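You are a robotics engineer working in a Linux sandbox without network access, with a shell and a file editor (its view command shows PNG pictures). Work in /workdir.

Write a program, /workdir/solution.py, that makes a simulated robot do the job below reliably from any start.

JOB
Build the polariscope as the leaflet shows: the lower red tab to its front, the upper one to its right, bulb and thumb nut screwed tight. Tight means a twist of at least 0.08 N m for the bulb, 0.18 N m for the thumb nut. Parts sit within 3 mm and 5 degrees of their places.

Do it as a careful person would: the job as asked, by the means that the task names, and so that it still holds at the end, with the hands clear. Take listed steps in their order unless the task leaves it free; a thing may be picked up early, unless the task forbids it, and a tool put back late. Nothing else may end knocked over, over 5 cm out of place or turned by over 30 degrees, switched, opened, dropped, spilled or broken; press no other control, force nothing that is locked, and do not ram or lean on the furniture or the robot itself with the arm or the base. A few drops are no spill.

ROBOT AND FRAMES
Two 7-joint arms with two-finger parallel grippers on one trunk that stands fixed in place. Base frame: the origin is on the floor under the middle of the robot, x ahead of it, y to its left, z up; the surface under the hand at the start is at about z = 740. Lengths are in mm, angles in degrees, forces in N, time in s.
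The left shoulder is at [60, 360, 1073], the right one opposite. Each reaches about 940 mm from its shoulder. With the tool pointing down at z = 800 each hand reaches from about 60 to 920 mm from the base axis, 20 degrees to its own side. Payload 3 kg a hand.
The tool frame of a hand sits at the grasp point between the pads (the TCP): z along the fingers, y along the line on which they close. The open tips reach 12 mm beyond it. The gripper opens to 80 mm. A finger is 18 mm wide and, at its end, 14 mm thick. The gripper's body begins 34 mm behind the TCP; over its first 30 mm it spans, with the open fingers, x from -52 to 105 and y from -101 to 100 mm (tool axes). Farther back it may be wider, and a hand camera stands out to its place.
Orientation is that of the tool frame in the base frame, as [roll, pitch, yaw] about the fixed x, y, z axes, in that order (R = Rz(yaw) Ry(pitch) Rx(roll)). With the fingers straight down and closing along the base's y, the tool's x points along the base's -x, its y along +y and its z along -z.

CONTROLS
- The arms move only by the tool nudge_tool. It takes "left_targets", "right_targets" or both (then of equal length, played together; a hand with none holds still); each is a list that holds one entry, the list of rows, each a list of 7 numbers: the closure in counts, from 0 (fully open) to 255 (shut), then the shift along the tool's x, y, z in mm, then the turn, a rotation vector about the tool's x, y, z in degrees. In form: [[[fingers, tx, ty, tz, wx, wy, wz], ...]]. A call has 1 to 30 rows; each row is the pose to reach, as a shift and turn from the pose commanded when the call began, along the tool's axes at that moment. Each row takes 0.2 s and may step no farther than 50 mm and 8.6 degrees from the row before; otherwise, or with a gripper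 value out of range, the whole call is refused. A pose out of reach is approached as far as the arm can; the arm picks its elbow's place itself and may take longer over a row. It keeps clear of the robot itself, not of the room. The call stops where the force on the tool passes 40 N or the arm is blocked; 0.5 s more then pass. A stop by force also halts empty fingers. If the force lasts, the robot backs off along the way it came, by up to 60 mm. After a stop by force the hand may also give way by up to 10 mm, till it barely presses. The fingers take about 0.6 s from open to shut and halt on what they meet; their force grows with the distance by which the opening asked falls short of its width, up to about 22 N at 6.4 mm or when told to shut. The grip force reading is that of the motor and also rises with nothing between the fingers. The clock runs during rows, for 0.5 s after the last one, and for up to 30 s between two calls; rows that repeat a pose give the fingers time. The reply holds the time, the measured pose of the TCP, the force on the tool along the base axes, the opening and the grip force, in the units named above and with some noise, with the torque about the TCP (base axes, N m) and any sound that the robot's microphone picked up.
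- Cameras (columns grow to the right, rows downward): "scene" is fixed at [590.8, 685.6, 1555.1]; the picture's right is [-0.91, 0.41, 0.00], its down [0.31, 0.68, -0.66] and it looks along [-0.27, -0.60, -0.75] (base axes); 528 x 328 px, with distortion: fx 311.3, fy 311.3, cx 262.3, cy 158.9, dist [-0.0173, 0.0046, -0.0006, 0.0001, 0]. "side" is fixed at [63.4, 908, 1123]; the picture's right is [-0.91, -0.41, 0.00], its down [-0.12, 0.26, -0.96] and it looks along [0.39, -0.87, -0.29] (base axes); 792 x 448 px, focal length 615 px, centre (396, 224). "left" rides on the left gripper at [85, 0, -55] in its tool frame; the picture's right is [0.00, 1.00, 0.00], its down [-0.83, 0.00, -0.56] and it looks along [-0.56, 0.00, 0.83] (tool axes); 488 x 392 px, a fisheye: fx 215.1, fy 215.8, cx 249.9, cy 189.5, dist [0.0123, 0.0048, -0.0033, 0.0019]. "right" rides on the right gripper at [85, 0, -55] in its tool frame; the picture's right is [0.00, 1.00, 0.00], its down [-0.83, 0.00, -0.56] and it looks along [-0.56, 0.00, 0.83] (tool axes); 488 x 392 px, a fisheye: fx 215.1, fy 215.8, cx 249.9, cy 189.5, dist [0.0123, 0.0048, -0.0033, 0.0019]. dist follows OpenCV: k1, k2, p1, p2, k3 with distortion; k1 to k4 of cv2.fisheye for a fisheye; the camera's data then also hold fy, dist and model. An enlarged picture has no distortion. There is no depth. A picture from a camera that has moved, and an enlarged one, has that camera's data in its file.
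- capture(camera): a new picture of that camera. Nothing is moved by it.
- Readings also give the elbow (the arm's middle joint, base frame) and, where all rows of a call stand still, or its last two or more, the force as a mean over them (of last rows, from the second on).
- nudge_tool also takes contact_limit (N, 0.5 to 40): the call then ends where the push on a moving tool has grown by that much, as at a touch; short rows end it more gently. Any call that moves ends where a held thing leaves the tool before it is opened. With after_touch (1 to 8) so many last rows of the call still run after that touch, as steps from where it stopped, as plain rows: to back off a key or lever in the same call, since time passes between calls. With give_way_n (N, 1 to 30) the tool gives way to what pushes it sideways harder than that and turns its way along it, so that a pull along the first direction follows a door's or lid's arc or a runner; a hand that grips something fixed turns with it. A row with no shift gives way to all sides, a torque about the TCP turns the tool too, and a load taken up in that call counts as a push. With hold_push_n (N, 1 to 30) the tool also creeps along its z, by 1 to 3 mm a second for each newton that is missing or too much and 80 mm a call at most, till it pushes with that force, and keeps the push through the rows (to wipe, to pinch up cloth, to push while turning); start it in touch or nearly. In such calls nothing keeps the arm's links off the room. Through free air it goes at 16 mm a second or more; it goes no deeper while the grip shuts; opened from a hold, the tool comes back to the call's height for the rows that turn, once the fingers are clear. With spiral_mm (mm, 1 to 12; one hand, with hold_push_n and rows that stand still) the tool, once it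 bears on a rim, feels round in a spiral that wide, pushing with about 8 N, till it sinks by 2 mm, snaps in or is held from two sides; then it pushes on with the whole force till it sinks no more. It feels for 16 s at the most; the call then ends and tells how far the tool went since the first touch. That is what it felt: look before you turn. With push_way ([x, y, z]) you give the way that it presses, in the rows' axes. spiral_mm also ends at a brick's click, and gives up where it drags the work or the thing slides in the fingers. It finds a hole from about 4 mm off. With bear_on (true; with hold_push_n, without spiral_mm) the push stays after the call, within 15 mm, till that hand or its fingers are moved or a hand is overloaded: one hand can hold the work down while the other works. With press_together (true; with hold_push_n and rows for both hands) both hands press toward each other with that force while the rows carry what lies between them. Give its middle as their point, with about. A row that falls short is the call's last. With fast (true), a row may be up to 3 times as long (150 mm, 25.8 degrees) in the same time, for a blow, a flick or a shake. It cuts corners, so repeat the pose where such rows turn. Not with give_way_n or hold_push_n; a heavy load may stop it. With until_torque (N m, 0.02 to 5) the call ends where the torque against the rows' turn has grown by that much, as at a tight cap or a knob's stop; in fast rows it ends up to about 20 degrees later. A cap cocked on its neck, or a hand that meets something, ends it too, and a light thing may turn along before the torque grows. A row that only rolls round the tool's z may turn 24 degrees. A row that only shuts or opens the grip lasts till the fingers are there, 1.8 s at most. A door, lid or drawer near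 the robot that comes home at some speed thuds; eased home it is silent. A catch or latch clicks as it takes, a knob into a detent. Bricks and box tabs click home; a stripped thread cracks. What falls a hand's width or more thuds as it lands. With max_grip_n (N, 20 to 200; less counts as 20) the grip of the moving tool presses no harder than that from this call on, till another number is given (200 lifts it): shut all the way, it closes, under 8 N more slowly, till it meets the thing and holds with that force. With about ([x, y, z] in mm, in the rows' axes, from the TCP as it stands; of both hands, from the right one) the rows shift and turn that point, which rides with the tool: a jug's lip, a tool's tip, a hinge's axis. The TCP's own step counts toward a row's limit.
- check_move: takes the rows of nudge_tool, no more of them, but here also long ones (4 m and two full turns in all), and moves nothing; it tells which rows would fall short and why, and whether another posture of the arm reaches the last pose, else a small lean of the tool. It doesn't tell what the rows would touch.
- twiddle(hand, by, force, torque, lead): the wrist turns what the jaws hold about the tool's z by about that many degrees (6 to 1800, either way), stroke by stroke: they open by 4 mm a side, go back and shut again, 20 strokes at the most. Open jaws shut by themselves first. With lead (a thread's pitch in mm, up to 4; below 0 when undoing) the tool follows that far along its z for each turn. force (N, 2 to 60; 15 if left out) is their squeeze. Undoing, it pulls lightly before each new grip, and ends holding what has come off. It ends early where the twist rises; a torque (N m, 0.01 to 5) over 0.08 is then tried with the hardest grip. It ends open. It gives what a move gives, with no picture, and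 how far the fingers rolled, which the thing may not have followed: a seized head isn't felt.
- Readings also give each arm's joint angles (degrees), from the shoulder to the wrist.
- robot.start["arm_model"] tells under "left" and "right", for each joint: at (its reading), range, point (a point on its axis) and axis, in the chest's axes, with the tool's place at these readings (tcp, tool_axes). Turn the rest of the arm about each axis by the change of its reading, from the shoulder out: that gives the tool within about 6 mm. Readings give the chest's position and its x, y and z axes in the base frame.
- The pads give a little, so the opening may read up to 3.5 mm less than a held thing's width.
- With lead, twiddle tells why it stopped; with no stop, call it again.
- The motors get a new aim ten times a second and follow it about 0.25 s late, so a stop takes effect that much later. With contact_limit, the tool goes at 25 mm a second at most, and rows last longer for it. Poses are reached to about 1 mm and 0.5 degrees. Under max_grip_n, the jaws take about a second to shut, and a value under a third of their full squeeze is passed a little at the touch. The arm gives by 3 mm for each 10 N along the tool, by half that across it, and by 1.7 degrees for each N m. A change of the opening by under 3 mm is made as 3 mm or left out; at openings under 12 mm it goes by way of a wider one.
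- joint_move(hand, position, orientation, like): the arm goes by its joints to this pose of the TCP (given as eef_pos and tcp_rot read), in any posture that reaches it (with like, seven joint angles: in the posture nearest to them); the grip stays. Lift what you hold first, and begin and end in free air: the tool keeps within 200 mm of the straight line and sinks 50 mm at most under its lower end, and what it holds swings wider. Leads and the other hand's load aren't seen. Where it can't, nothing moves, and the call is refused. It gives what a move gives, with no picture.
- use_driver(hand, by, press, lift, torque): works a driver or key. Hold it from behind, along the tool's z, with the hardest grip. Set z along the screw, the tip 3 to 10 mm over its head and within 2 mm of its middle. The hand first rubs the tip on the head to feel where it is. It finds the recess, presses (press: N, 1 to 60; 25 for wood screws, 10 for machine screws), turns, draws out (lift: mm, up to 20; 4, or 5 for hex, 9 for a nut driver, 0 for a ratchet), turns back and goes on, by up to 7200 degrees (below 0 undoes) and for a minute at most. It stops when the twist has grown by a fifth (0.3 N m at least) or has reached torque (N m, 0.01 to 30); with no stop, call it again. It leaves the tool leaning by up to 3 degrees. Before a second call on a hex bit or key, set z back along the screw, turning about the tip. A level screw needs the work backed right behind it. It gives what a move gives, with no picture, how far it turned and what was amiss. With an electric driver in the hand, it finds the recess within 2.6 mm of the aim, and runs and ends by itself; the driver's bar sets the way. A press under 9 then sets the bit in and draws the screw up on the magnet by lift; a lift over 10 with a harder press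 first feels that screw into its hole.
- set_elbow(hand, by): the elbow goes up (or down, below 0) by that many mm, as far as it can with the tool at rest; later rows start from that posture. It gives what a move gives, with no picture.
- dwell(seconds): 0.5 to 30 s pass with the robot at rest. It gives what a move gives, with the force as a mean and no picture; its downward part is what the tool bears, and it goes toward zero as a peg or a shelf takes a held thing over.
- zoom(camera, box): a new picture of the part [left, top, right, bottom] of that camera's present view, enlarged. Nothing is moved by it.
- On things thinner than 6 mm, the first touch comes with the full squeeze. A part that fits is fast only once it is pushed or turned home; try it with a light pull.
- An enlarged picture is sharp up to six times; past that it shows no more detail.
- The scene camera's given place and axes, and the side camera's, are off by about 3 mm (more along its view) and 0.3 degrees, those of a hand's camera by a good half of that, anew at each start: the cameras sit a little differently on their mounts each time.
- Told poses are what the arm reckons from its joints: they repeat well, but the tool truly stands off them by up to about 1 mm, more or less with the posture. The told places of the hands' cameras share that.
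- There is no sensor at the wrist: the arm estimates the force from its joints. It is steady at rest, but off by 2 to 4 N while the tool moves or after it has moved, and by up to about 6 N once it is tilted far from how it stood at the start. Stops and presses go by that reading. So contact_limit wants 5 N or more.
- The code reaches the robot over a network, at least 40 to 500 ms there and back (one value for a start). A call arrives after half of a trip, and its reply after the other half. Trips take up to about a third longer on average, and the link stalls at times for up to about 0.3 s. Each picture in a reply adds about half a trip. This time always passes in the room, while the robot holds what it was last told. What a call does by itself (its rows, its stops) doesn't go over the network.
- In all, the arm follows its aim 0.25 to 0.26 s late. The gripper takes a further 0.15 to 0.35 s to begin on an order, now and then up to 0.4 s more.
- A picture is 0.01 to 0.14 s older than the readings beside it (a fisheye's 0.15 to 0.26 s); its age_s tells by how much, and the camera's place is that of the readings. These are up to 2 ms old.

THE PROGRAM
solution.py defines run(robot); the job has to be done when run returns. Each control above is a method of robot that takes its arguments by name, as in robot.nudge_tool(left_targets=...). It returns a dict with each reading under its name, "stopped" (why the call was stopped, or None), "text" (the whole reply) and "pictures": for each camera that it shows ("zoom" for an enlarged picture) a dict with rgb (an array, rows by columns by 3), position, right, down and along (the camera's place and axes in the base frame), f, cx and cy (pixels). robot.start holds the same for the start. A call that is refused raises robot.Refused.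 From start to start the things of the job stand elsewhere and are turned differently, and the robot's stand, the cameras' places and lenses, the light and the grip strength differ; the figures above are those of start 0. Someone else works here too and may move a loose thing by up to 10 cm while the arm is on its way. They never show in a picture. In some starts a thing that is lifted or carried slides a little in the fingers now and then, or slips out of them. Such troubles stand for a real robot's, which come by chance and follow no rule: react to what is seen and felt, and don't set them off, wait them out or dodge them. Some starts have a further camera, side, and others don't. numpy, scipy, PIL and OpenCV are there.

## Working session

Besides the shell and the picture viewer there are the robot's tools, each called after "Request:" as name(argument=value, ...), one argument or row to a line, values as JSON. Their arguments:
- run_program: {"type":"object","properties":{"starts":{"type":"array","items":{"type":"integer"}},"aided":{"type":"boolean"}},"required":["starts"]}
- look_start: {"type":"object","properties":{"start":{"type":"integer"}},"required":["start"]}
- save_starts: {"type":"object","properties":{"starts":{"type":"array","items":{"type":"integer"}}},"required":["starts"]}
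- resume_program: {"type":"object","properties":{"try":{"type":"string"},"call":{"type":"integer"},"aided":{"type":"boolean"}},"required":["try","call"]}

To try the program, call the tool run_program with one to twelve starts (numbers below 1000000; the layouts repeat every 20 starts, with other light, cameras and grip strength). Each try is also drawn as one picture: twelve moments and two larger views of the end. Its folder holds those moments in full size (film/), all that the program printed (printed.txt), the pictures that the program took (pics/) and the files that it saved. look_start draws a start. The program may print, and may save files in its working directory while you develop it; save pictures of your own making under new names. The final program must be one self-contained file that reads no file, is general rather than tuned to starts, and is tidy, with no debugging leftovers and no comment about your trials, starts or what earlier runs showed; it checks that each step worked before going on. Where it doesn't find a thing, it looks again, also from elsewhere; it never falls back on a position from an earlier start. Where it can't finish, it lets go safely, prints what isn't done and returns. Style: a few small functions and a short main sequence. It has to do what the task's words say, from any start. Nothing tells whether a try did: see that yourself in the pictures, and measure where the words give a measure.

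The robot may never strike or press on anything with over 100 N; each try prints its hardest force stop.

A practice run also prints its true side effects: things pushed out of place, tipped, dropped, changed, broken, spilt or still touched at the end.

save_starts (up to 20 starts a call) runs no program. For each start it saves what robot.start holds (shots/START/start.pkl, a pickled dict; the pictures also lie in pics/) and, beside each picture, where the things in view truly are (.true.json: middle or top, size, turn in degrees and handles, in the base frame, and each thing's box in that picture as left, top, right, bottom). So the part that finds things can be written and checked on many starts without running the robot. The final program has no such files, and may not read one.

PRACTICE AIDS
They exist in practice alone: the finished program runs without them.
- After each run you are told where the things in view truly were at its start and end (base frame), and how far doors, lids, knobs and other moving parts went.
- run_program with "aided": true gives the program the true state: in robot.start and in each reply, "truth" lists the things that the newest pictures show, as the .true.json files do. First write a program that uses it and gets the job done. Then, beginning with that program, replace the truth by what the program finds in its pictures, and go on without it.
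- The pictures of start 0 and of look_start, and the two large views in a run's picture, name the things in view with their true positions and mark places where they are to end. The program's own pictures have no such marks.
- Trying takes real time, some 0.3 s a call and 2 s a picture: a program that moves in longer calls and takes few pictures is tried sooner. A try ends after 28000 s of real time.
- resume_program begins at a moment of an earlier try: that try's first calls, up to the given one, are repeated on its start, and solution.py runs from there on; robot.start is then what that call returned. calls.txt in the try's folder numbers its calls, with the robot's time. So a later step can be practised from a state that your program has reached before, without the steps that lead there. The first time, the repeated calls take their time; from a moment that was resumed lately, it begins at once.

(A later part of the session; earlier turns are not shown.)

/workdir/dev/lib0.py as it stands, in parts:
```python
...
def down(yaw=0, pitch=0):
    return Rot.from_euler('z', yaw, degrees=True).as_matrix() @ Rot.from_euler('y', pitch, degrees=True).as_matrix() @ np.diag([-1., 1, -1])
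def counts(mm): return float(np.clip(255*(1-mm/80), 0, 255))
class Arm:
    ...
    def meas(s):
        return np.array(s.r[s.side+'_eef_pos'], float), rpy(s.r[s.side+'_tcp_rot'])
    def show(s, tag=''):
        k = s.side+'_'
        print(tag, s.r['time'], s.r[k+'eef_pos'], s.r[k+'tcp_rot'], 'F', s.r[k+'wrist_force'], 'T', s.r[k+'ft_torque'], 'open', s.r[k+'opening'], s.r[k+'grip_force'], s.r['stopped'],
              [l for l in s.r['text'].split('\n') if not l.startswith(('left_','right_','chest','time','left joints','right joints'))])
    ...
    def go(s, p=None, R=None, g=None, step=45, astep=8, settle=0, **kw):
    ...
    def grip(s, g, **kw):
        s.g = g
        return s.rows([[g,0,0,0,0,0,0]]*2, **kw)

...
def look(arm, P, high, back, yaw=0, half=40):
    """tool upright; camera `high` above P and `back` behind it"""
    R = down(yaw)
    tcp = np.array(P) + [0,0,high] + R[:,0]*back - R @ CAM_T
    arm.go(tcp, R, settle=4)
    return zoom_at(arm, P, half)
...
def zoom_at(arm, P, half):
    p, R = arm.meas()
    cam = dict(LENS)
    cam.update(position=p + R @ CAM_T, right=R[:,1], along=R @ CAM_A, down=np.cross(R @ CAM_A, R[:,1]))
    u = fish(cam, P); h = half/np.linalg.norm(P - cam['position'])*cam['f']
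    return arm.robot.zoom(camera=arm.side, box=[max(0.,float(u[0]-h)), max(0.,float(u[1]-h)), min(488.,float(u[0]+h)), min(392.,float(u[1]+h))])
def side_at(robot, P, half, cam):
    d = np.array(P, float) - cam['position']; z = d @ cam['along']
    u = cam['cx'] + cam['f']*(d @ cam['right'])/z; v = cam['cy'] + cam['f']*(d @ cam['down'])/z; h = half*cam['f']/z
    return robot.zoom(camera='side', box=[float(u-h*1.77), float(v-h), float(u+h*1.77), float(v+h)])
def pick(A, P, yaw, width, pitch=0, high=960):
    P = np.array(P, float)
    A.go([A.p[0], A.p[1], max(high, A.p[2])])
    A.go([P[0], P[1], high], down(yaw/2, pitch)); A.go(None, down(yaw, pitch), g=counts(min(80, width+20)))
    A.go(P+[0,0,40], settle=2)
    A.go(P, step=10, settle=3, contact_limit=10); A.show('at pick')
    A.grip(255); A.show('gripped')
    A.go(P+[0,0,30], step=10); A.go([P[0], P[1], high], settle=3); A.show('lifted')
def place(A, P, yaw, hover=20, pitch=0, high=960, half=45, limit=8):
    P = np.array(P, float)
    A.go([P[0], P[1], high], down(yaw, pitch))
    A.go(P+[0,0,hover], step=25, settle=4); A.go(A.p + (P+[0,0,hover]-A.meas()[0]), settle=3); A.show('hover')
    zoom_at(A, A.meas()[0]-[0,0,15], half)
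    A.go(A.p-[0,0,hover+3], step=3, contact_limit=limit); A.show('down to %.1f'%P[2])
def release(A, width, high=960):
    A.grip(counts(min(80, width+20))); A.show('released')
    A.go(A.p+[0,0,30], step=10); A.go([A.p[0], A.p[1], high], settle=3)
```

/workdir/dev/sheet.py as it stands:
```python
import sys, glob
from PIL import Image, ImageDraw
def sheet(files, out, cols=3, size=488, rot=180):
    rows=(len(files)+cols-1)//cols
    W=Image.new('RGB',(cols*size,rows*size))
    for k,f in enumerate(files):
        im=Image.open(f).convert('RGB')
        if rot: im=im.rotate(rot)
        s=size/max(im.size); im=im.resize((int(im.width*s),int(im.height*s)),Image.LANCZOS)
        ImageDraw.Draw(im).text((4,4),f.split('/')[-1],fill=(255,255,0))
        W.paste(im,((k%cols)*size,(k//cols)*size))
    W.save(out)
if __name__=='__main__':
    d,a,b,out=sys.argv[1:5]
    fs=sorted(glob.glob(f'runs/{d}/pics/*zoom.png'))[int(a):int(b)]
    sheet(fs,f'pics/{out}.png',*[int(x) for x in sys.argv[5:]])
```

Request:
run_program(
  starts=[17],
  aided=true,
)

```text
start 17: the program ran to its end; ended at 141 s after 48 calls; force stops 0; side effects: none; picture: runs/007_start17/film.png
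truly, at the start (base frame, mm): lamp housing middle [601.0, 116.0, 771.0], turned -150.0 degrees; diffuser ring middle [471.0, 131.0, 749.0], turned 154.0 degrees; polarising filter middle [365.0, 186.0, 749.0], turned -174.0 degrees; stage ring middle [630.0, 237.0, 746.0], turned -88.0 degrees; conoscope rod middle [559.0, -300.0, 779.0], turned -82.0 degrees; square column middle [541.0, -176.0, 833.0], turned -82.0 degrees; filter arm middle [491.0, 273.0, 753.0], turned 122.0 degrees; polarising filter middle [379.0, -189.0, 749.0], turned 17.0 degrees; magnifier ring middle [374.0, -444.0, 746.0], turned -5.0 degrees; bulb middle [550.0, -241.0, 772.0], turned -82.0 degrees; thumb nut middle [470.0, -412.0, 748.0], turned -37.0 degrees; parts rack middle [550.0, -241.0, 750.0], turned -82.0 degrees; polariscope base middle [520.0, -30.0, 775.0], turned -90.0 degrees; leaflet middle [812.0, -4.0, 873.0], turned -95.0 degrees
truly, at the end (base frame, mm): lamp housing middle [601.0, 116.0, 771.0], turned -150.0 degrees; diffuser ring middle [471.0, 131.0, 749.0], turned 154.0 degrees; polarising filter middle [365.0, 186.0, 749.0], turned -174.0 degrees; stage ring middle [630.0, 237.0, 746.0], turned -88.0 degrees; conoscope rod middle [559.0, -300.0, 779.0], turned -82.0 degrees; square column middle [541.0, -176.0, 833.0], turned -82.0 degrees; filter arm middle [491.0, 273.0, 753.0], turned 122.0 degrees; polarising filter middle [379.0, -189.0, 749.0], turned 17.0 degrees; magnifier ring middle [374.0, -444.0, 746.0], turned -5.0 degrees; bulb middle [495.0, -30.0, 802.0], turned -59.0 degrees; thumb nut middle [470.0, -412.0, 748.0], turned -37.0 degrees; polariscope base middle [520.0, -30.0, 775.0], turned -90.0 degrees; parts rack middle [551.0,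 -241.0, 750.0], turned -82.0 degrees; leaflet middle [812.0, -4.0, 873.0], turned -95.0 degrees
box 5.7 [399.9, 330.2, 999.8] [180.0, 0.2, -75.9] F [1.9, -3.2, -0.7] T [0.22, 0.15, 0.22] open 80.0 0.0 None []
at pick 59.9 [550.5, -240.9, 786.0] [-179.9, 0.1, -120.1] F [-0.7, -0.5, 0.7] T [0.11, -0.03, 0.26] open 46.0 0.0 None []
gripped 61.7 [550.5, -240.9, 786.0] [-179.9, 0.1, -120.1] F [-0.7, -0.5, 0.6] T [0.12, -0.04, 0.25] open 25.0 24.8 None []
lifted 64.8 [549.7, -240.8, 960.4] [-179.9, 0.1, -120.1] F [1.5, 0.1, -0.9] T [0.17, 0.1, 0.06] open 25.0 24.7 None []
hover 70.8 [495.1, -30.1, 836.4] [179.8, 0.0, 179.9] F [0.3, -1.1, 0.7] T [0.17, 0.13, 0.23] open 25.0 24.3 None []
resync 72.7 [494.4, -29.2, 823.4] [179.8, 0.0, 179.9] F [-0.2, -1.8, 0.5] T [0.31, 0.13, 0.17] open 25.0 25.3 stopped in row 6 (right hand): the force on the tool changed by as much as was asked; the commanded pose now lies on the row's line, as far along as the tool got ["stopped in row 6 (right hand): the force on the tool changed by as much as was asked; the commanded pose now lies on the row's line, as far along as the tool got"]
down to 814.0 72.7 [494.4, -29.2, 823.4] [179.8, 0.0, 179.9] F [-0.2, -1.8, 0.5] T [0.31, 0.13, 0.17] open 25.0 25.3 stopped in row 6 (right hand): the force on the tool changed by as much as was asked; the commanded pose now lies on the row's line, as far along as the tool got ["stopped in row 6 (right hand): the force on the tool changed by as much as was asked; the commanded pose now lies on the row's line, as far along as the tool got"]
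twiddle 140.9 [495.1, -28.7, 815.7] [-179.8, 0.4, 79.1] F [0.2, -1.0, -0.9] T [0.19, 0.02, 0.04] open 39.4 0.2 None ['fingers rolled: 1000.0', 'strokes: 7']
[{'name': 'bulb', 'centre': [495.0, -30.0, 802.0], 'size': [26.0, 26.0, 52.0], 'yaw': -59.0, 'tilt': 0, 'foot_top_z': [776.0, 828.0]}]
```

```bash
cd /workdir; cat runs/007_start17/calls.txt | tail -22; python3 dev/sheet.py 007_start17 0 20 a 4 360
```

```text
27 46.4 s nudge_tool
28 49.0 s nudge_tool
29 49.0 s zoom
30 51.0 s nudge_tool
31 51.1 s zoom
32 52.5 s nudge_tool
33 54.2 s nudge_tool
34 55.5 s nudge_tool
35 57.1 s nudge_tool
36 59.9 s nudge_tool
37 61.7 s nudge_tool
38 62.9 s nudge_tool
39 64.8 s nudge_tool
40 64.9 s zoom
41 67.1 s nudge_tool
42 69.4 s nudge_tool
43 70.8 s nudge_tool
44 70.9 s zoom
45 72.7 s nudge_tool
46 72.8 s zoom
47 140.9 s twiddle
48 140.9 s zoom
```

View /workdir/pics/a.png

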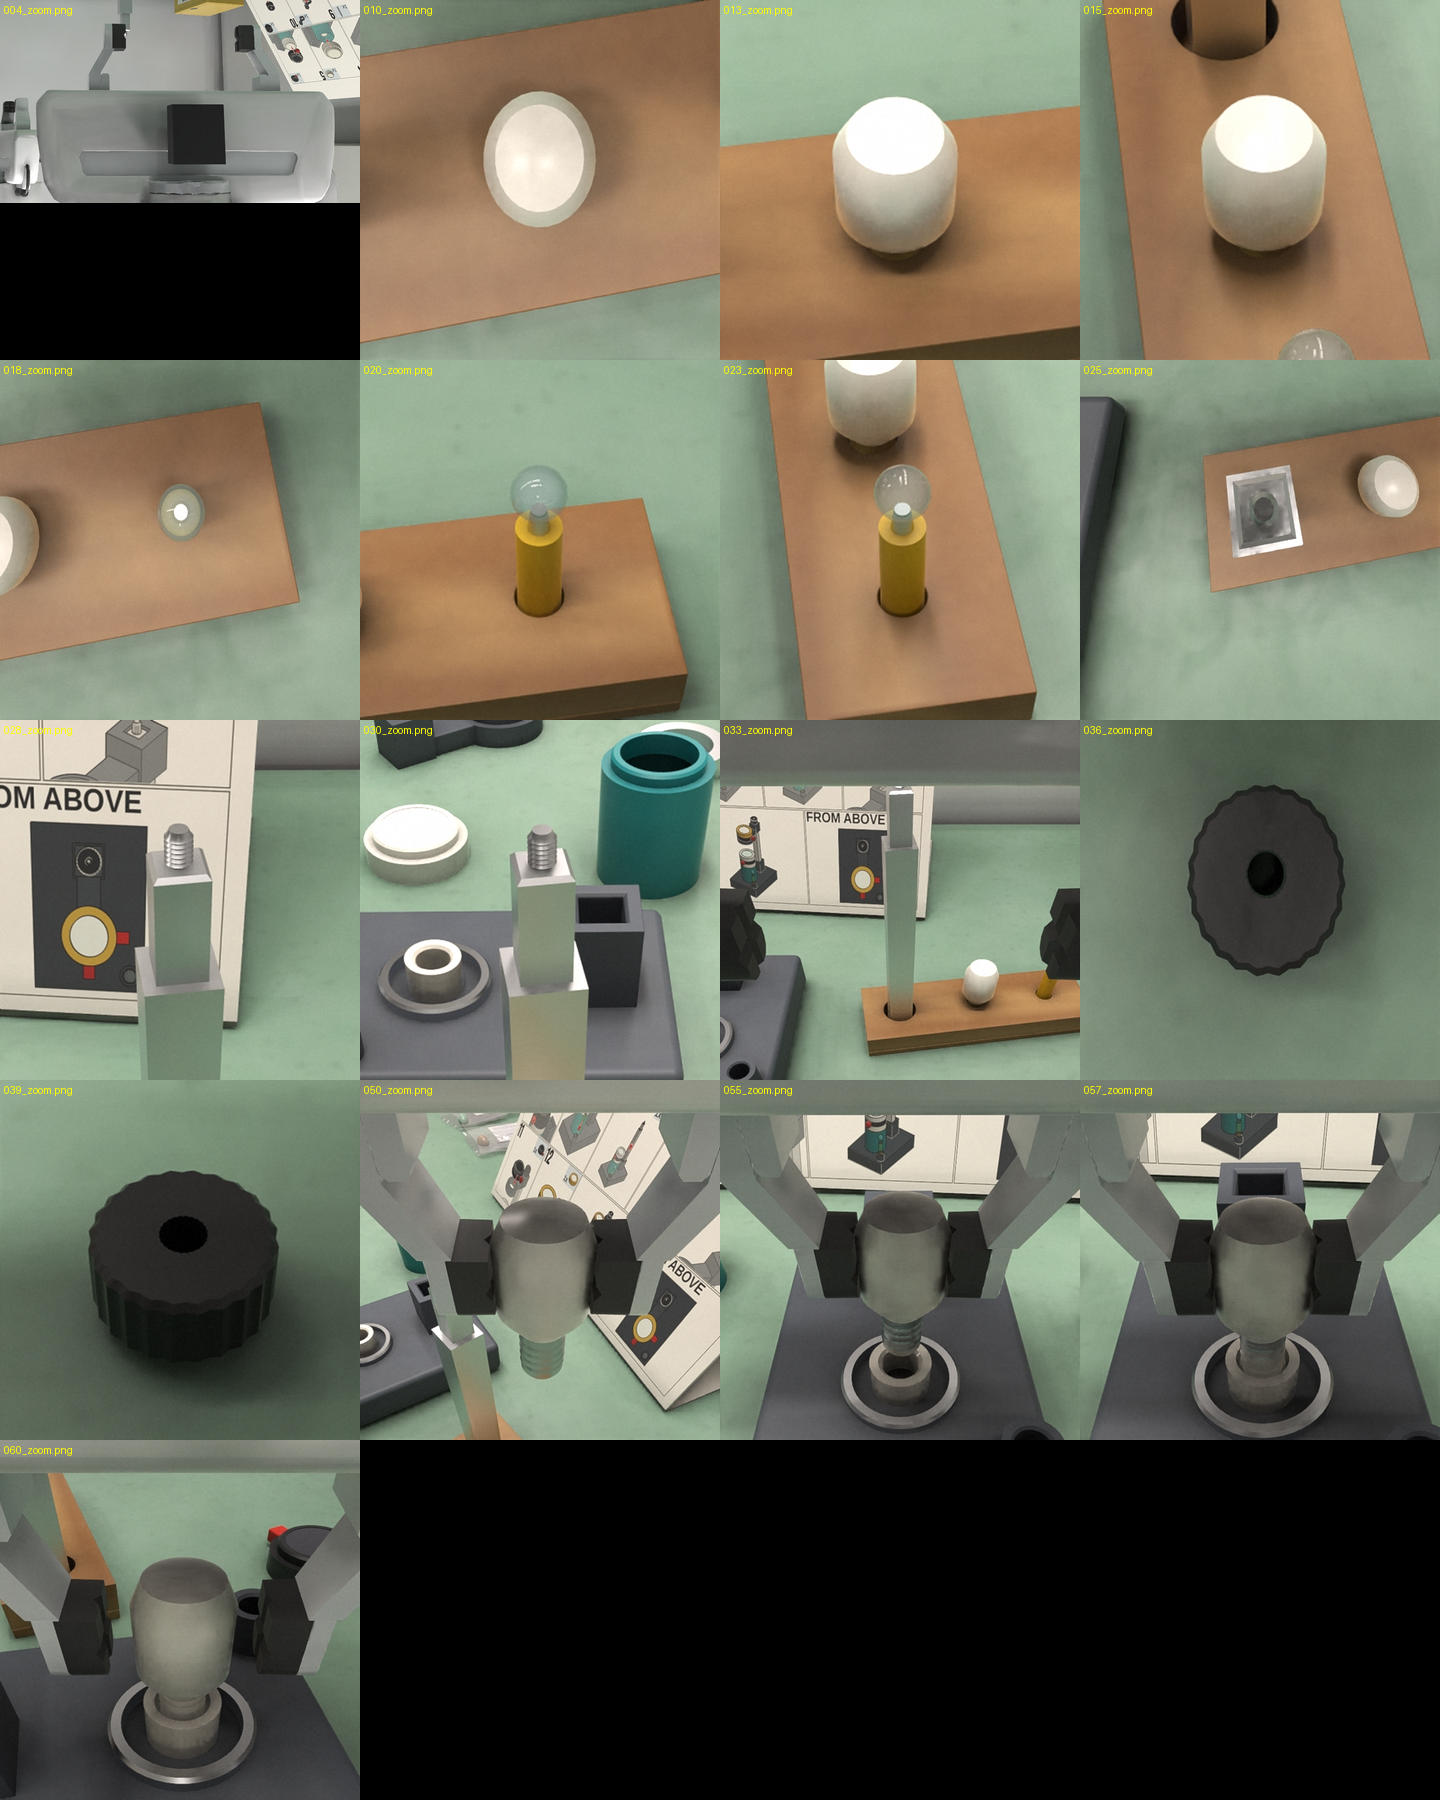

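```bash
cd /workdir; cat dev/lib0.py > solution.py; cat >> solution.py <<'EOF'

def tw(R, **kw):
    R.r = R.robot.twiddle(hand=R.side, **kw); R.show('twiddle %s'%kw)
    print('   ', {k:v for k,v in R.r.items() if not k.startswith(('left_','right_','chest','truth','pictures','text'))}, R.r[R.side+'_joint angles'])
    R.p, R.R = R.meas()
def bulb(R):
    r = zoom_at(R, R.meas()[0]-[0,0,10], 40)
    print('   ', [t for t in r['truth'] if t['name']=='bulb'])
def run(robot):
    R = Arm(robot, 'right', 255)
    R.r = robot.dwell(seconds=0.5); R.p, R.R = R.meas(); print(R.r['right_joint angles'])
    tw(R, by=40, force=15, torque=0.11, lead=2.8); bulb(R)
    R.g = counts(40); R.go(None, down(60), settle=1)
    tw(R, by=90, force=15, torque=0.11, lead=2.8); bulb(R)
    R.g = counts(40); R.go(None, down(60), settle=1)
    tw(R, by=140, force=15, torque=0.11, lead=2.8); bulb(R)
    R.g = counts(40); R.go(None, down(60), settle=1)
    tw(R, by=200, force=15, torque=0.11, lead=2.8); bulb(R)
    R.g = counts(40); R.go(None, down(60), settle=1)
    tw(R, by=900, force=15, torque=0.11, lead=2.8); bulb(R)
    print(R.r['text'])
    R.g = counts(40); R.go(None, down(60), settle=1)
    tw(R, by=90, force=15, torque=0.11, lead=2.8); bulb(R)
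    R.g = counts(40); R.go(None, down(60), settle=1)
    R.grip(255); R.show('gripped')
    for k in range(6):
        R.go(None, down(60-2*(k+1)), settle=3); R.show('turn')
    bulb(R)
EOF
```

```text
(no output)
```

Request:
resume_program(
  try="007_start17",
  call=45,
  aided=true,
)

```text
start 17: the program ran to its end; ended at 203 s after 27 calls; force stops 0; side effects: ps bulb is still touched; picture: runs/008_start17/film.png
truly, at the start (base frame, mm): lamp housing middle [601.0, 116.0, 771.0], turned -150.0 degrees; diffuser ring middle [471.0, 131.0, 749.0], turned 154.0 degrees; polarising filter middle [365.0, 186.0, 749.0], turned -174.0 degrees; stage ring middle [630.0, 237.0, 746.0], turned -88.0 degrees; conoscope rod middle [559.0, -300.0, 779.0], turned -82.0 degrees; square column middle [541.0, -176.0, 833.0], turned -82.0 degrees; filter arm middle [491.0, 273.0, 753.0], turned 122.0 degrees; polarising filter middle [379.0, -189.0, 749.0], turned 17.0 degrees; magnifier ring middle [374.0, -444.0, 746.0], turned -5.0 degrees; bulb middle [550.0, -241.0, 772.0], turned -82.0 degrees; thumb nut middle [470.0, -412.0, 748.0], turned -37.0 degrees; parts rack middle [550.0, -241.0, 750.0], turned -82.0 degrees; polariscope base middle [520.0, -30.0, 775.0], turned -90.0 degrees; leaflet middle [812.0, -4.0, 873.0], turned -95.0 degrees
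truly, at the end (base frame, mm): lamp housing middle [601.0, 116.0, 771.0], turned -150.0 degrees; diffuser ring middle [471.0, 131.0, 749.0], turned 154.0 degrees; polarising filter middle [365.0, 186.0, 749.0], turned -174.0 degrees; stage ring middle [630.0, 237.0, 746.0], turned -88.0 degrees; conoscope rod middle [559.0, -300.0, 779.0], turned -82.0 degrees; square column middle [541.0, -176.0, 833.0], turned -82.0 degrees; filter arm middle [491.0, 273.0, 753.0], turned 122.0 degrees; polarising filter middle [379.0, -189.0, 749.0], turned 17.0 degrees; magnifier ring middle [374.0, -444.0, 746.0], turned -5.0 degrees; bulb middle [495.0, -30.0, 801.0], turned -141.0 degrees; thumb nut middle [470.0, -412.0, 748.0], turned -37.0 degrees; polariscope base middle [520.0, -30.0, 775.0], turned -90.0 degrees; parts rack middle [551.0, -241.0, 750.0], turned -82.0 degrees; leaflet middle [812.0, -4.0, 873.0], turned -95.0 degrees
, 'foot_top_z': [775.0, 827.0]}]
time: 179.0
left_eef_pos: [399.2, 400.3, 1049.8]
left_tcp_rot: [-180.0, -0.1, -180.0]
left_wrist_force: [1.6, -3.0, -0.9]
left_mean force: [1.57, -2.98, -0.97]
left_ft_torque: [0.27, 0.16, -0.05]
left_opening: 80.0
left_grip_force: 0.0
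left_joint angles: [2.8, -36.7, -9.2, 156.0, -6.3, 60.5, -1.5]
left_elbow: [-63.0, 379.0, 1375.0]
right_eef_pos: [494.7, -29.4, 815.2]
right_tcp_rot: [-179.7, -0.3, -131.0]
right_wrist_force: [0.2, 0.0, -1.6]
right_mean force: [0.17, -0.03, -1.62]
right_ft_torque: [0.07, -0.02, 0.11]
right_opening: 39.4
right_grip_force: 0.0
right_joint angles: [32.9, 25.0, 4.1, 127.5, -4.6, 27.9, -8.4]
right_elbow: [231.9, -242.0, 1325.1]
chest position: [0.1, 0.1, 1072.9]
chest axes: [[1.0, 0.0, 0.0], [0.0, 1.0, 0.0], [0.0, 0.0, 1.0]]
fingers rolled: 582.0
strokes: 6
stopped: the twist at the wrist rose to the torque asked for
twiddle {'by': 90, 'force': 15, 'torque': 0.11, 'lead': 2.8} 192.2 [494.8, -29.2, 815.4] [-180.0, -0.2, -121.5] F [-1.2, -0.2, -0.9] T [0.13, -0.07, 0.05] open 39.0 0.0 the twist at the wrist rose to the torque asked for ['fingers rolled: 2.0', 'strokes: 2', 'stopped: the twist at the wrist rose to the torque asked for']
    {'stopped': 'the twist at the wrist rose to the torque asked for', 'time': 192.2, 'fingers rolled': 2.0, 'strokes': 2} [30.3, 25.1, 6.5, 127.4, -5.9, 27.9, -17.1]
    [{'name': 'bulb', 'centre': [495.0, -30.0, 801.0], 'size': [26.0, 26.0, 52.0], 'yaw': -136.0, 'tilt': 0, 'foot_top_z': [775.0, 827.0]}]
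gripped 194.6 [494.8, -29.3, 815.3] [179.9, -0.2, -120.0] F [0.4, 0.1, -1.2] T [0.08, 0.07, 0.01] open 25.0 24.9 None []
turn 196.0 [494.8, -29.3, 815.3] [179.9, -0.2, -121.3] F [-0.2, -0.7, -1.6] T [0.14, -0.06, 0.16] open 25.0 25.5 None []
turn 197.3 [494.8, -29.3, 815.3] [179.9, -0.2, -123.5] F [-0.6, -0.8, -1.1] T [0.16, -0.09, 0.06] open 25.0 24.8 None []
turn 198.7 [494.7, -29.4, 815.3] [179.9, -0.2, -125.2] F [-0.8, -2.4, -1.2] T [0.27, -0.05, 0.14] open 25.0 25.0 None []
turn 200.1 [494.7, -29.4, 815.3] [180.0, -0.1, -127.3] F [0.1, -1.9, -0.1] T [0.24, 0.0, 0.1] open 25.0 25.0 None []
turn 201.4 [494.7, -29.4, 815.3] [-180.0, -0.1, -129.4] F [0.3, -1.2, -1.3] T [0.11, 0.03, 0.07] open 25.0 25.5 None []
turn 202.8 [494.7, -29.4, 815.3] [-180.0, -0.1, -131.1] F [0.6, -2.5, -0.4] T [0.26, 0.04, 0.11] open 25.0 25.5 None []
    [{'name': 'bulb', 'centre': [495.0, -30.0, 801.0], 'size': [26.0, 26.0, 52.0], 'yaw': -141.0, 'tilt': 0, 'foot_top_z': [775.0, 827.0]}]
```

```bash
cd /workdir; head -18 runs/008_start17/printed.txt | cut -c1-330
```

```text
[43.5, 23.9, -5.8, 127.9, 5.4, 28.3, 33.5]
twiddle {'by': 40, 'force': 15, 'torque': 0.11, 'lead': 2.8} 79.2 [495.2, -29.4, 823.3] [179.8, -0.1, 140.0] F [-0.3, -1.8, 0.1] T [0.28, 0.02, 0.11] open 39.0 0.0 None ['fingers rolled: 40.0', 'strokes: 1']
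    {'stopped': None, 'time': 79.2, 'fingers rolled': 40.0, 'strokes': 1} [48.9, 24.3, -11.0, 127.8, 9.7, 28.5, 70.3]
    [{'name': 'bulb', 'centre': [495.0, -30.0, 809.0], 'size': [26.0, 26.0, 52.0], 'yaw': 179.0, 'tilt': 0, 'foot_top_z': [783.0, 835.0]}]
twiddle {'by': 90, 'force': 15, 'torque': 0.11, 'lead': 2.8} 90.4 [494.8, -29.2, 822.8] [-179.7, -0.1, 150.0] F [-0.2, -0.6, -1.1] T [0.19, 0.04, 0.0] open 39.4 0.0 None ['fingers rolled: 90.0', 'strokes: 2']
    {'stopped': None, 'time': 90.4, 'fingers rolled': 90.0, 'strokes': 2} [43.1, 24.1, -5.4, 127.5, 4.5, 28.9, 64.2]
    [{'name': 'bulb', 'centre': [496.0, -30.0, 808.0], 'size': [26.0, 26.0, 52.0], 'yaw': 89.0, 'tilt': 0, 'foot_top_z': [782.0, 834.0]}]
twiddle {'by': 140, 'force': 15, 'torque': 0.11, 'lead': 2.8} 102.0 [495.3, -29.5, 821.4] [179.9, 0.2, 99.9] F [-0.4, -1.9, -1.5] T [0.22, 0.04, -0.05] open 39.4 0.0 None ['fingers rolled: 140.0', 'strokes: 2']
    {'stopped': None, 'time': 102.0, 'fingers rolled': 140.0, 'strokes': 2} [52.3, 24.9, -14.1, 127.5, 11.9, 28.8, 109.2]
    [{'name': 'bulb', 'centre': [496.0, -30.0, 807.0], 'size': [26.0, 26.0, 52.0], 'yaw': -52.0, 'tilt': 0, 'foot_top_z': [781.0, 833.0]}]
twiddle {'by': 200, 'force': 15, 'torque': 0.11, 'lead': 2.8} 125.7 [494.9, -29.3, 820.3] [179.9, 0.3, -140.2] F [0.4, -0.3, -0.2] T [0.02, 0.16, 0.06] open 39.0 0.2 None ['fingers rolled: 200.0', 'strokes: 3']
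    {'stopped': None, 'time': 125.7, 'fingers rolled': 200.0, 'strokes': 3} [36.8, 24.2, 0.4, 127.9, -0.2, 27.6, -2.5]
    [{'name': 'bulb', 'centre': [495.0, -30.0, 806.0], 'size': [26.0, 26.0, 52.0], 'yaw': 108.0, 'tilt': 0, 'foot_top_z': [780.0, 832.0]}]
twiddle {'by': 900, 'force': 15, 'torque': 0.11, 'lead': 2.8} 179.0 [494.7, -29.4, 815.2] [-179.7, -0.3, -131.0] F [0.2, 0.0, -1.6] T [0.07, -0.02, 0.11] open 39.4 0.0 the twist at the wrist rose to the torque asked for ['fingers rolled: 582.0', 'strokes: 6', 'stopped: the twist at the wrist rose to the torque asked for']
    {'stopped': 'the twist at the wrist rose to the torque asked for', 'time': 179.0, 'fingers rolled': 582.0, 'strokes': 6} [32.9, 25.0, 4.1, 127.5, -4.6, 27.9, -8.4]
    [{'name': 'bulb', 'centre': [495.0, -30.0, 801.0], 'size': [26.0, 26.0, 52.0], 'yaw': -137.0, 'tilt': 0, 'foot_top_z': [775.0, 827.0]}]
time: 179.0
left_eef_pos: [399.2, 400.3, 1049.8]
```

```bash
cd /workdir; python3 - <<'EOF'
s=open('solution.py').read()
s=s[:s.index('def run(robot)')]
s=s.replace("""    print('   ', {k:v for k,v in R.r.items() if not k.startswith(('left_','right_','chest','truth','pictures','text'))}, R.r[R.side+'_joint angles'])\n""","")
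s=s.replace("print('   ', [t for t in r['truth'] if t['name']=='bulb'])","print('   ', [(t['yaw'],t['foot_top_z']) for t in r['truth'] if t['name']=='bulb'])")
s+='''
def run(robot):
    R = Arm(robot, 'right', counts(40))
    R.r = robot.dwell(seconds=0.5); R.p, R.R = R.meas()
    tw(R, by=140, force=15, torque=0.03, lead=2.8); bulb(R)
    for t in (0.05, 0.08, 0.12, 0.16, 0.2, 0.25, 0.3, 0.4, 0.6):
        R.g = counts(40); R.go(None, down(60), settle=1)
        tw(R, by=120, force=15, torque=t, lead=2.8); bulb(R)
'''
open('solution.py','w').write(s)
EOF
```

```text
(no output)
```

Request:
resume_program(
  try="007_start17",
  call=47,
  aided=true,
)

```text
start 17: the program ran to its end; ended at 284 s after 30 calls; force stops 0; side effects: none; picture: runs/009_start17/film.png
truly, at the start (base frame, mm): lamp housing middle [601.0, 116.0, 771.0], turned -150.0 degrees; diffuser ring middle [471.0, 131.0, 749.0], turned 154.0 degrees; polarising filter middle [365.0, 186.0, 749.0], turned -174.0 degrees; stage ring middle [630.0, 237.0, 746.0], turned -88.0 degrees; conoscope rod middle [559.0, -300.0, 779.0], turned -82.0 degrees; square column middle [541.0, -176.0, 833.0], turned -82.0 degrees; filter arm middle [491.0, 273.0, 753.0], turned 122.0 degrees; polarising filter middle [379.0, -189.0, 749.0], turned 17.0 degrees; magnifier ring middle [374.0, -444.0, 746.0], turned -5.0 degrees; bulb middle [550.0, -241.0, 772.0], turned -82.0 degrees; thumb nut middle [470.0, -412.0, 748.0], turned -37.0 degrees; parts rack middle [550.0, -241.0, 750.0], turned -82.0 degrees; polariscope base middle [520.0, -30.0, 775.0], turned -90.0 degrees; leaflet middle [812.0, -4.0, 873.0], turned -95.0 degrees
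truly, at the end (base frame, mm): lamp housing middle [601.0, 116.0, 771.0], turned -150.0 degrees; diffuser ring middle [471.0, 131.0, 749.0], turned 154.0 degrees; polarising filter middle [365.0, 186.0, 749.0], turned -174.0 degrees; stage ring middle [630.0, 237.0, 746.0], turned -88.0 degrees; conoscope rod middle [559.0, -300.0, 779.0], turned -82.0 degrees; square column middle [541.0, -176.0, 833.0], turned -82.0 degrees; filter arm middle [491.0, 273.0, 753.0], turned 122.0 degrees; polarising filter middle [379.0, -189.0, 749.0], turned 17.0 degrees; magnifier ring middle [374.0, -444.0, 746.0], turned -5.0 degrees; bulb middle [495.0, -30.0, 801.0], turned -141.0 degrees; thumb nut middle [470.0, -412.0, 748.0], turned -37.0 degrees; polariscope base middle [520.0, -30.0, 775.0], turned -90.0 degrees; parts rack middle [551.0, -241.0, 750.0], turned -82.0 degrees; leaflet middle [812.0, -4.0, 873.0], turned -95.0 degrees
5.2] [-179.9, 0.0, -126.7] F [-0.3, 0.2, -1.7] T [0.04, 0.0, 0.04] open 39.4 0.1 the twist at the wrist rose to the torque asked for ['fingers rolled: 2.0', 'strokes: 2', 'stopped: the twist at the wrist rose to the torque asked for']
    [(-126.0, [775.0, 827.0])]
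twiddle {'by': 120, 'force': 15, 'torque': 0.12, 'lead': 2.8} 206.3 [494.9, -29.5, 815.2] [180.0, 0.0, -125.6] F [0.1, -1.1, -1.6] T [0.2, 0.09, 0.09] open 39.4 0.0 the twist at the wrist rose to the torque asked for ['fingers rolled: 2.0', 'strokes: 2', 'stopped: the twist at the wrist rose to the torque asked for']
    [(-133.0, [775.0, 827.0])]
twiddle {'by': 120, 'force': 15, 'torque': 0.16, 'lead': 2.8} 219.6 [494.9, -29.4, 815.2] [-180.0, 0.0, -129.6] F [0.5, -0.7, -1.5] T [0.13, 0.06, 0.05] open 39.4 0.0 the twist at the wrist rose to the torque asked for ['fingers rolled: 2.0', 'strokes: 2', 'stopped: the twist at the wrist rose to the torque asked for']
    [(-138.0, [775.0, 827.0])]
twiddle {'by': 120, 'force': 15, 'torque': 0.2, 'lead': 2.8} 233.2 [494.9, -29.4, 815.2] [180.0, 0.0, -129.9] F [-0.8, -0.9, -0.5] T [0.07, 0.04, 0.03] open 39.4 0.0 the twist at the wrist rose to the torque asked for ['fingers rolled: 2.0', 'strokes: 2', 'stopped: the twist at the wrist rose to the torque asked for']
    [(-139.0, [775.0, 827.0])]
twiddle {'by': 120, 'force': 15, 'torque': 0.25, 'lead': 2.8} 247.0 [495.0, -29.3, 815.3] [-180.0, 0.0, -133.9] F [0.3, -2.0, -1.0] T [0.26, 0.06, 0.07] open 39.4 0.2 the twist at the wrist rose to the torque asked for ['fingers rolled: 2.0', 'strokes: 2', 'stopped: the twist at the wrist rose to the torque asked for']
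    [(-138.0, [775.0, 827.0])]
twiddle {'by': 120, 'force': 15, 'torque': 0.3, 'lead': 2.8} 261.0 [495.1, -29.2, 815.3] [179.9, 0.0, -137.3] F [0.3, -2.0, -0.3] T [0.31, 0.1, 0.11] open 39.4 0.1 the twist at the wrist rose to the torque asked for ['fingers rolled: 2.0', 'strokes: 2', 'stopped: the twist at the wrist rose to the torque asked for']
    [(-139.0, [775.0, 827.0])]
twiddle {'by': 120, 'force': 15, 'torque': 0.4, 'lead': 2.8} 271.7 [495.1, -30.1, 814.7] [180.0, 0.0, 120.4] F [0.2, 0.2, -0.3] T [-0.04, 0.02, -0.01] open 39.4 0.0 None ['fingers rolled: 120.0', 'strokes: 2']
    [(-141.0, [775.0, 827.0])]
twiddle {'by': 120, 'force': 15, 'torque': 0.6, 'lead': 2.8} 284.2 [494.3, -28.8, 814.0] [179.9, 0.0, 119.9] F [0.6, -0.5, -0.7] T [0.08, 0.1, 0.01] open 39.4 0.1 None ['fingers rolled: 120.0', 'strokes: 2']
    [(-141.0, [775.0, 827.0])]
```

```bash
cd /workdir; head -6 runs/009_start17/printed.txt | cut -c1-260; cat dev/lib0.py | tail -20
```

```text
twiddle {'by': 140, 'force': 15, 'torque': 0.03, 'lead': 2.8} 166.0 [495.0, -29.3, 815.2] [-179.7, -0.2, -156.5] F [0.0, -0.6, -1.2] T [0.11, 0.18, 0.07] open 39.4 0.1 the twist at the wrist rose to the torque asked for ['fingers rolled: 48.0', 'strokes: 2', '
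    [(-116.0, [775.0, 827.0])]
twiddle {'by': 120, 'force': 15, 'torque': 0.05, 'lead': 2.8} 179.9 [494.9, -29.4, 815.3] [-179.9, -0.3, -122.2] F [-0.4, -0.3, -1.1] T [0.18, 0.03, 0.07] open 39.0 0.0 the twist at the wrist rose to the torque asked for ['fingers rolled: 2.0', 'strokes: 2', '
    [(-119.0, [775.0, 827.0])]
twiddle {'by': 120, 'force': 15, 'torque': 0.08, 'lead': 2.8} 193.2 [494.9, -29.5, 815.2] [-179.9, 0.0, -126.7] F [-0.3, 0.2, -1.7] T [0.04, 0.0, 0.04] open 39.4 0.1 the twist at the wrist rose to the torque asked for ['fingers rolled: 2.0', 'strokes: 2', 'sto
    [(-126.0, [775.0, 827.0])]
    d = np.array(P, float) - cam['position']; z = d @ cam['along']
    u = cam['cx'] + cam['f']*(d @ cam['right'])/z; v = cam['cy'] + cam['f']*(d @ cam['down'])/z; h = half*cam['f']/z
    return robot.zoom(camera='side', box=[float(u-h*1.77), float(v-h), float(u+h*1.77), float(v+h)])
def pick(A, P, yaw, width, pitch=0, high=960):
    P = np.array(P, float)
    A.go([A.p[0], A.p[1], max(high, A.p[2])])
    A.go([P[0], P[1], high], down(yaw/2, pitch)); A.go(None, down(yaw, pitch), g=counts(min(80, width+20)))
    A.go(P+[0,0,40], settle=2)
    A.go(P, step=10, settle=3, contact_limit=10); A.show('at pick')
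    A.grip(255); A.show('gripped')
    A.go(P+[0,0,30], step=10); A.go([P[0], P[1], high], settle=3); A.show('lifted')
def place(A, P, yaw, hover=20, pitch=0, high=960, half=45, limit=8):
    P = np.array(P, float)
    A.go([P[0], P[1], high], down(yaw, pitch))
    A.go(P+[0,0,hover], step=25, settle=4); A.go(A.p + (P+[0,0,hover]-A.meas()[0]), settle=3); A.show('hover')
    zoom_at(A, A.meas()[0]-[0,0,15], half)
    A.go(A.p-[0,0,hover+3], step=3, contact_limit=limit); A.show('down to %.1f'%P[2])
def release(A, width, high=960):
    A.grip(counts(min(80, width+20))); A.show('released')
    A.go(A.p+[0,0,30], step=10); A.go([A.p[0], A.p[1], high], settle=3)
```

```bash
cd /workdir; cat >> dev/lib0.py <<'EOF'
def tw(R, **kw):
    R.r = R.robot.twiddle(hand=R.side, **kw); R.show('twiddle %s'%kw)
    R.p, R.R = R.meas()
def truth(r, name):
    print('   ', name, [(t['centre'],t['yaw'],t['tilt'],t['foot_top_z']) for t in r['truth'] if t['name']==name])
EOF
cat dev/lib0.py > solution.py; cat >> solution.py <<'EOF'

def after(A, name, P):
    truth(look(A, np.array(P, float), 170, 110, 0, 50), name)
def run(robot):
    R = Arm(robot, 'right', counts(40)); L = Arm(robot, 'left')
    R.r = L.r = robot.dwell(seconds=0.5); R.p, R.R = R.meas(); L.p, L.R = L.meas()
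    R.go(None, down(30)); tw(R, by=140, force=15, torque=0.15, lead=2.8); R.g = counts(40)
    R.go(R.p+[0,0,200]); R.go([400,-350,1020], down(0))
    X = [495,-30]
    pick(L, [601,116,784], 0, 58); place(L, X+[818], 0, hover=62, half=60); release(L, 58); after(L, 'lamp housing', X+[830])
    pick(L, [471,131,753.5], 0, 58); place(L, X+[843.5], 0); release(L, 58); after(L, 'diffuser ring', X+[840])
    pick(L, [365.7,179.5,753.5], -84, 58); place(L, X+[855.5], 0); release(L, 58); after(L, 'polarising filter', X+[850])
    pick(L, [630,237,753.5], 0, 58); place(L, X+[867.5], 0); release(L, 58); after(L, 'stage ring', X+[860])
    L.go([400,350,1020])
    pick(R, [559,-300,783], 0, 12, pitch=-20); place(R, [458,-73,811], 49, pitch=-20, hover=30); release(R, 12); 
    R.go(R.p+[0,0,60], down(0)); after(R, 'conoscope rod', [458,-73,820])
    pick(R, [541,-176,898], 8, 12, high=990); 
    R.go([565,-30,990], down(0), settle=3); zoom_at(R, R.p-[0,0,150], 40); zoom_at(R, R.p-[0,0,50], 80)
    place(R, [565,-30,926], 0, hover=45, high=990); release(R, 12, high=1020); after(R, 'square column', [565,-30,930])
    R.go([400,-350,1020])
    pick(L, [455,250.5,756], -148, 28, high=1000); place(L, [565,-30,930], -180, hover=45, high=1000, half=60); release(L, 28, high=1020)
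    L.go(None, down(-90)); after(L, 'filter arm', [540,-30,930])
    L.go([400,350,1020])
    pick(R, [470,-412,755], 0, 26, high=1000); place(R, [565,-30,955], 40, hover=25, high=1000, half=35)
    for k in range(3):
        tw(R, by=1500, force=15, torque=0.26, lead=1); truth(zoom_at(R, R.p, 35), 'thumb nut')
        if R.r['stopped']: break
    R.g = counts(40); R.go(R.p+[0,0,50])
    d = np.radians(17-90)
    pick(R, [379-6.5*np.cos(d),-189-6.5*np.sin(d),753.5], 62, 50, high=1000); place(R, X+[939.5], 45, high=1000); release(R, 50, high=1020); after(R, 'polarising filter', X+[940])
    pick(R, [374,-444,753.5], 0, 58, high=1000); place(R, X+[951.5], 45, high=1000); release(R, 50, high=1020); after(R, 'magnifier ring', X+[940])
    R.go([400,-350,1020])
    side_at(robot, [520,-30,860], 115, robot.capture(camera='side')['pictures']['side'])
EOF
```

```text
(no output)
```

Request:
resume_program(
  try="007_start17",
  call=47,
  aided=true,
)

```text
start 17: the program ran to its end; ended at 465 s after 194 calls; force stops 0; side effects: none; picture: runs/010_start17/film.png
truly, at the start (base frame, mm): lamp housing middle [601.0, 116.0, 771.0], turned -150.0 degrees; diffuser ring middle [471.0, 131.0, 749.0], turned 154.0 degrees; polarising filter middle [365.0, 186.0, 749.0], turned -174.0 degrees; stage ring middle [630.0, 237.0, 746.0], turned -88.0 degrees; conoscope rod middle [559.0, -300.0, 779.0], turned -82.0 degrees; square column middle [541.0, -176.0, 833.0], turned -82.0 degrees; filter arm middle [491.0, 273.0, 753.0], turned 122.0 degrees; polarising filter middle [379.0, -189.0, 749.0], turned 17.0 degrees; magnifier ring middle [374.0, -444.0, 746.0], turned -5.0 degrees; bulb middle [550.0, -241.0, 772.0], turned -82.0 degrees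; thumb nut middle [470.0, -412.0, 748.0], turned -37.0 degrees; parts rack middle [550.0, -241.0, 750.0], turned -82.0 degrees; polariscope base middle [520.0, -30.0, 775.0], turned -90.0 degrees; leaflet middle [812.0, -4.0, 873.0], turned -95.0 degrees
truly, at the end (base frame, mm): lamp housing middle [496.0, -31.0, 805.0], turned -150.0 degrees; diffuser ring middle [495.0, -30.0, 839.0], turned 154.0 degrees; polarising filter middle [489.0, -30.0, 851.0], turned -90.0 degrees; stage ring middle [495.0, -30.0, 860.0], turned -88.0 degrees; conoscope rod middle [458.0, -73.0, 807.0], turned -32.0 degrees; square column middle [566.0, -30.0, 861.0], turned -90.0 degrees; filter arm middle [609.0, -30.0, 928.0], turned 90.0 degrees; polarising filter middle [379.0, -169.0, 749.0], turned 44.0 degrees; magnifier ring middle [493.0, -31.0, 872.0], turned 39.0 degrees; bulb middle [495.0, -30.0, 801.0], turned -136.0 degrees; thumb nut middle [470.0, -412.0, 748.0], turned -37.0 degrees; parts rack middle [551.0, -241.0, 750.0], turned -82.0 degrees; polariscope base middle [520.0, -30.0, 775.0], turned -90.0 degrees
8, -30.9, 936.2] [179.9, 0.1, -135.1] F [0.3, -0.7, -0.7] T [0.13, 0.01, 0.08] open 69.8 0.1 None ['hardest press of base, trunk or arm so far: 49 N', 'stops so far: 6']
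    polarising filter [([490.0, -30.0, 852.0], -90.0, 2, [842.0, 862.0]), ([379.0, -169.0, 749.0], 44.0, 0, [740.0, 757.0])]
resync 433.8 [418.2, -248.0, 1025.3] [179.9, 0.4, -179.6] F [-0.2, -0.6, -1.3] T [0.17, 0.04, 0.01] open 69.8 0.0 stopped in row 7 (right hand): the arm was blocked (forearm on something outside); the commanded pose is now the measured one ['the right forearm leant on something, up to 66 N', 'hardest press of base, trunk or arm so far: 55 N', 'stops so far: 7', 'stopped in row 7 (right hand): the arm was blocked (forearm on something outside); the commanded pose is now the measured one']
resync 434.6 [418.8, -248.6, 1025.8] [180.0, 0.4, -179.6] F [-0.1, -0.8, -1.1] T [0.13, 0.03, 0.01] open 77.6 0.1 stopped in row 1 (right hand): the arm was blocked (forearm on something outside); the commanded pose is now the measured one ['the right forearm leant on something, up to 36 N', 'hardest press of base, trunk or arm so far: 55 N', 'stops so far: 8', 'stopped in row 1 (right hand): the arm was blocked (forearm on something outside); the commanded pose is now the measured one']
at pick 441.4 [374.3, -443.9, 753.0] [-180.0, 0.3, -179.5] F [0.0, -2.0, 0.3] T [0.28, -0.02, 0.0] open 77.6 0.0 None ['hardest press of base, trunk or arm so far: 55 N', 'stops so far: 8']
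gripped 443.2 [374.4, -443.9, 753.0] [179.9, 0.3, -179.5] F [-0.2, -1.8, 0.3] T [0.29, -0.03, 0.0] open 57.3 24.7 None ['hardest press of base, trunk or arm so far: 55 N', 'stops so far: 8']
lifted 446.8 [374.0, -444.5, 999.8] [-180.0, 0.3, -179.5] F [0.4, -0.2, -3.1] T [0.1, 0.13, -0.13] open 57.3 24.7 None ['hardest press of base, trunk or arm so far: 55 N', 'stops so far: 8']
hover 454.0 [495.1, -30.1, 971.9] [179.8, 0.1, -135.1] F [0.5, -1.6, -1.0] T [0.23, 0.03, 0.14] open 57.3 25.2 None ['hardest press of base, trunk or arm so far: 55 N', 'stops so far: 8']
down to 951.5 456.2 [494.7, -30.3, 949.0] [179.8, 0.1, -135.1] F [-0.5, -0.4, -0.3] T [0.03, -0.05, 0.22] open 57.3 25.1 None ['hardest press of base, trunk or arm so far: 55 N', 'stops so far: 8']
released 457.4 [494.7, -30.3, 949.0] [179.8, 0.1, -135.1] F [-0.2, -0.5, 0.9] T [0.04, -0.03, 0.21] open 70.2 0.1 None ['hardest press of base, trunk or arm so far: 55 N', 'stops so far: 8']
    magnifier ring [([493.0, -31.0, 872.0], 39.0, 0, [866.0, 878.0])]
```

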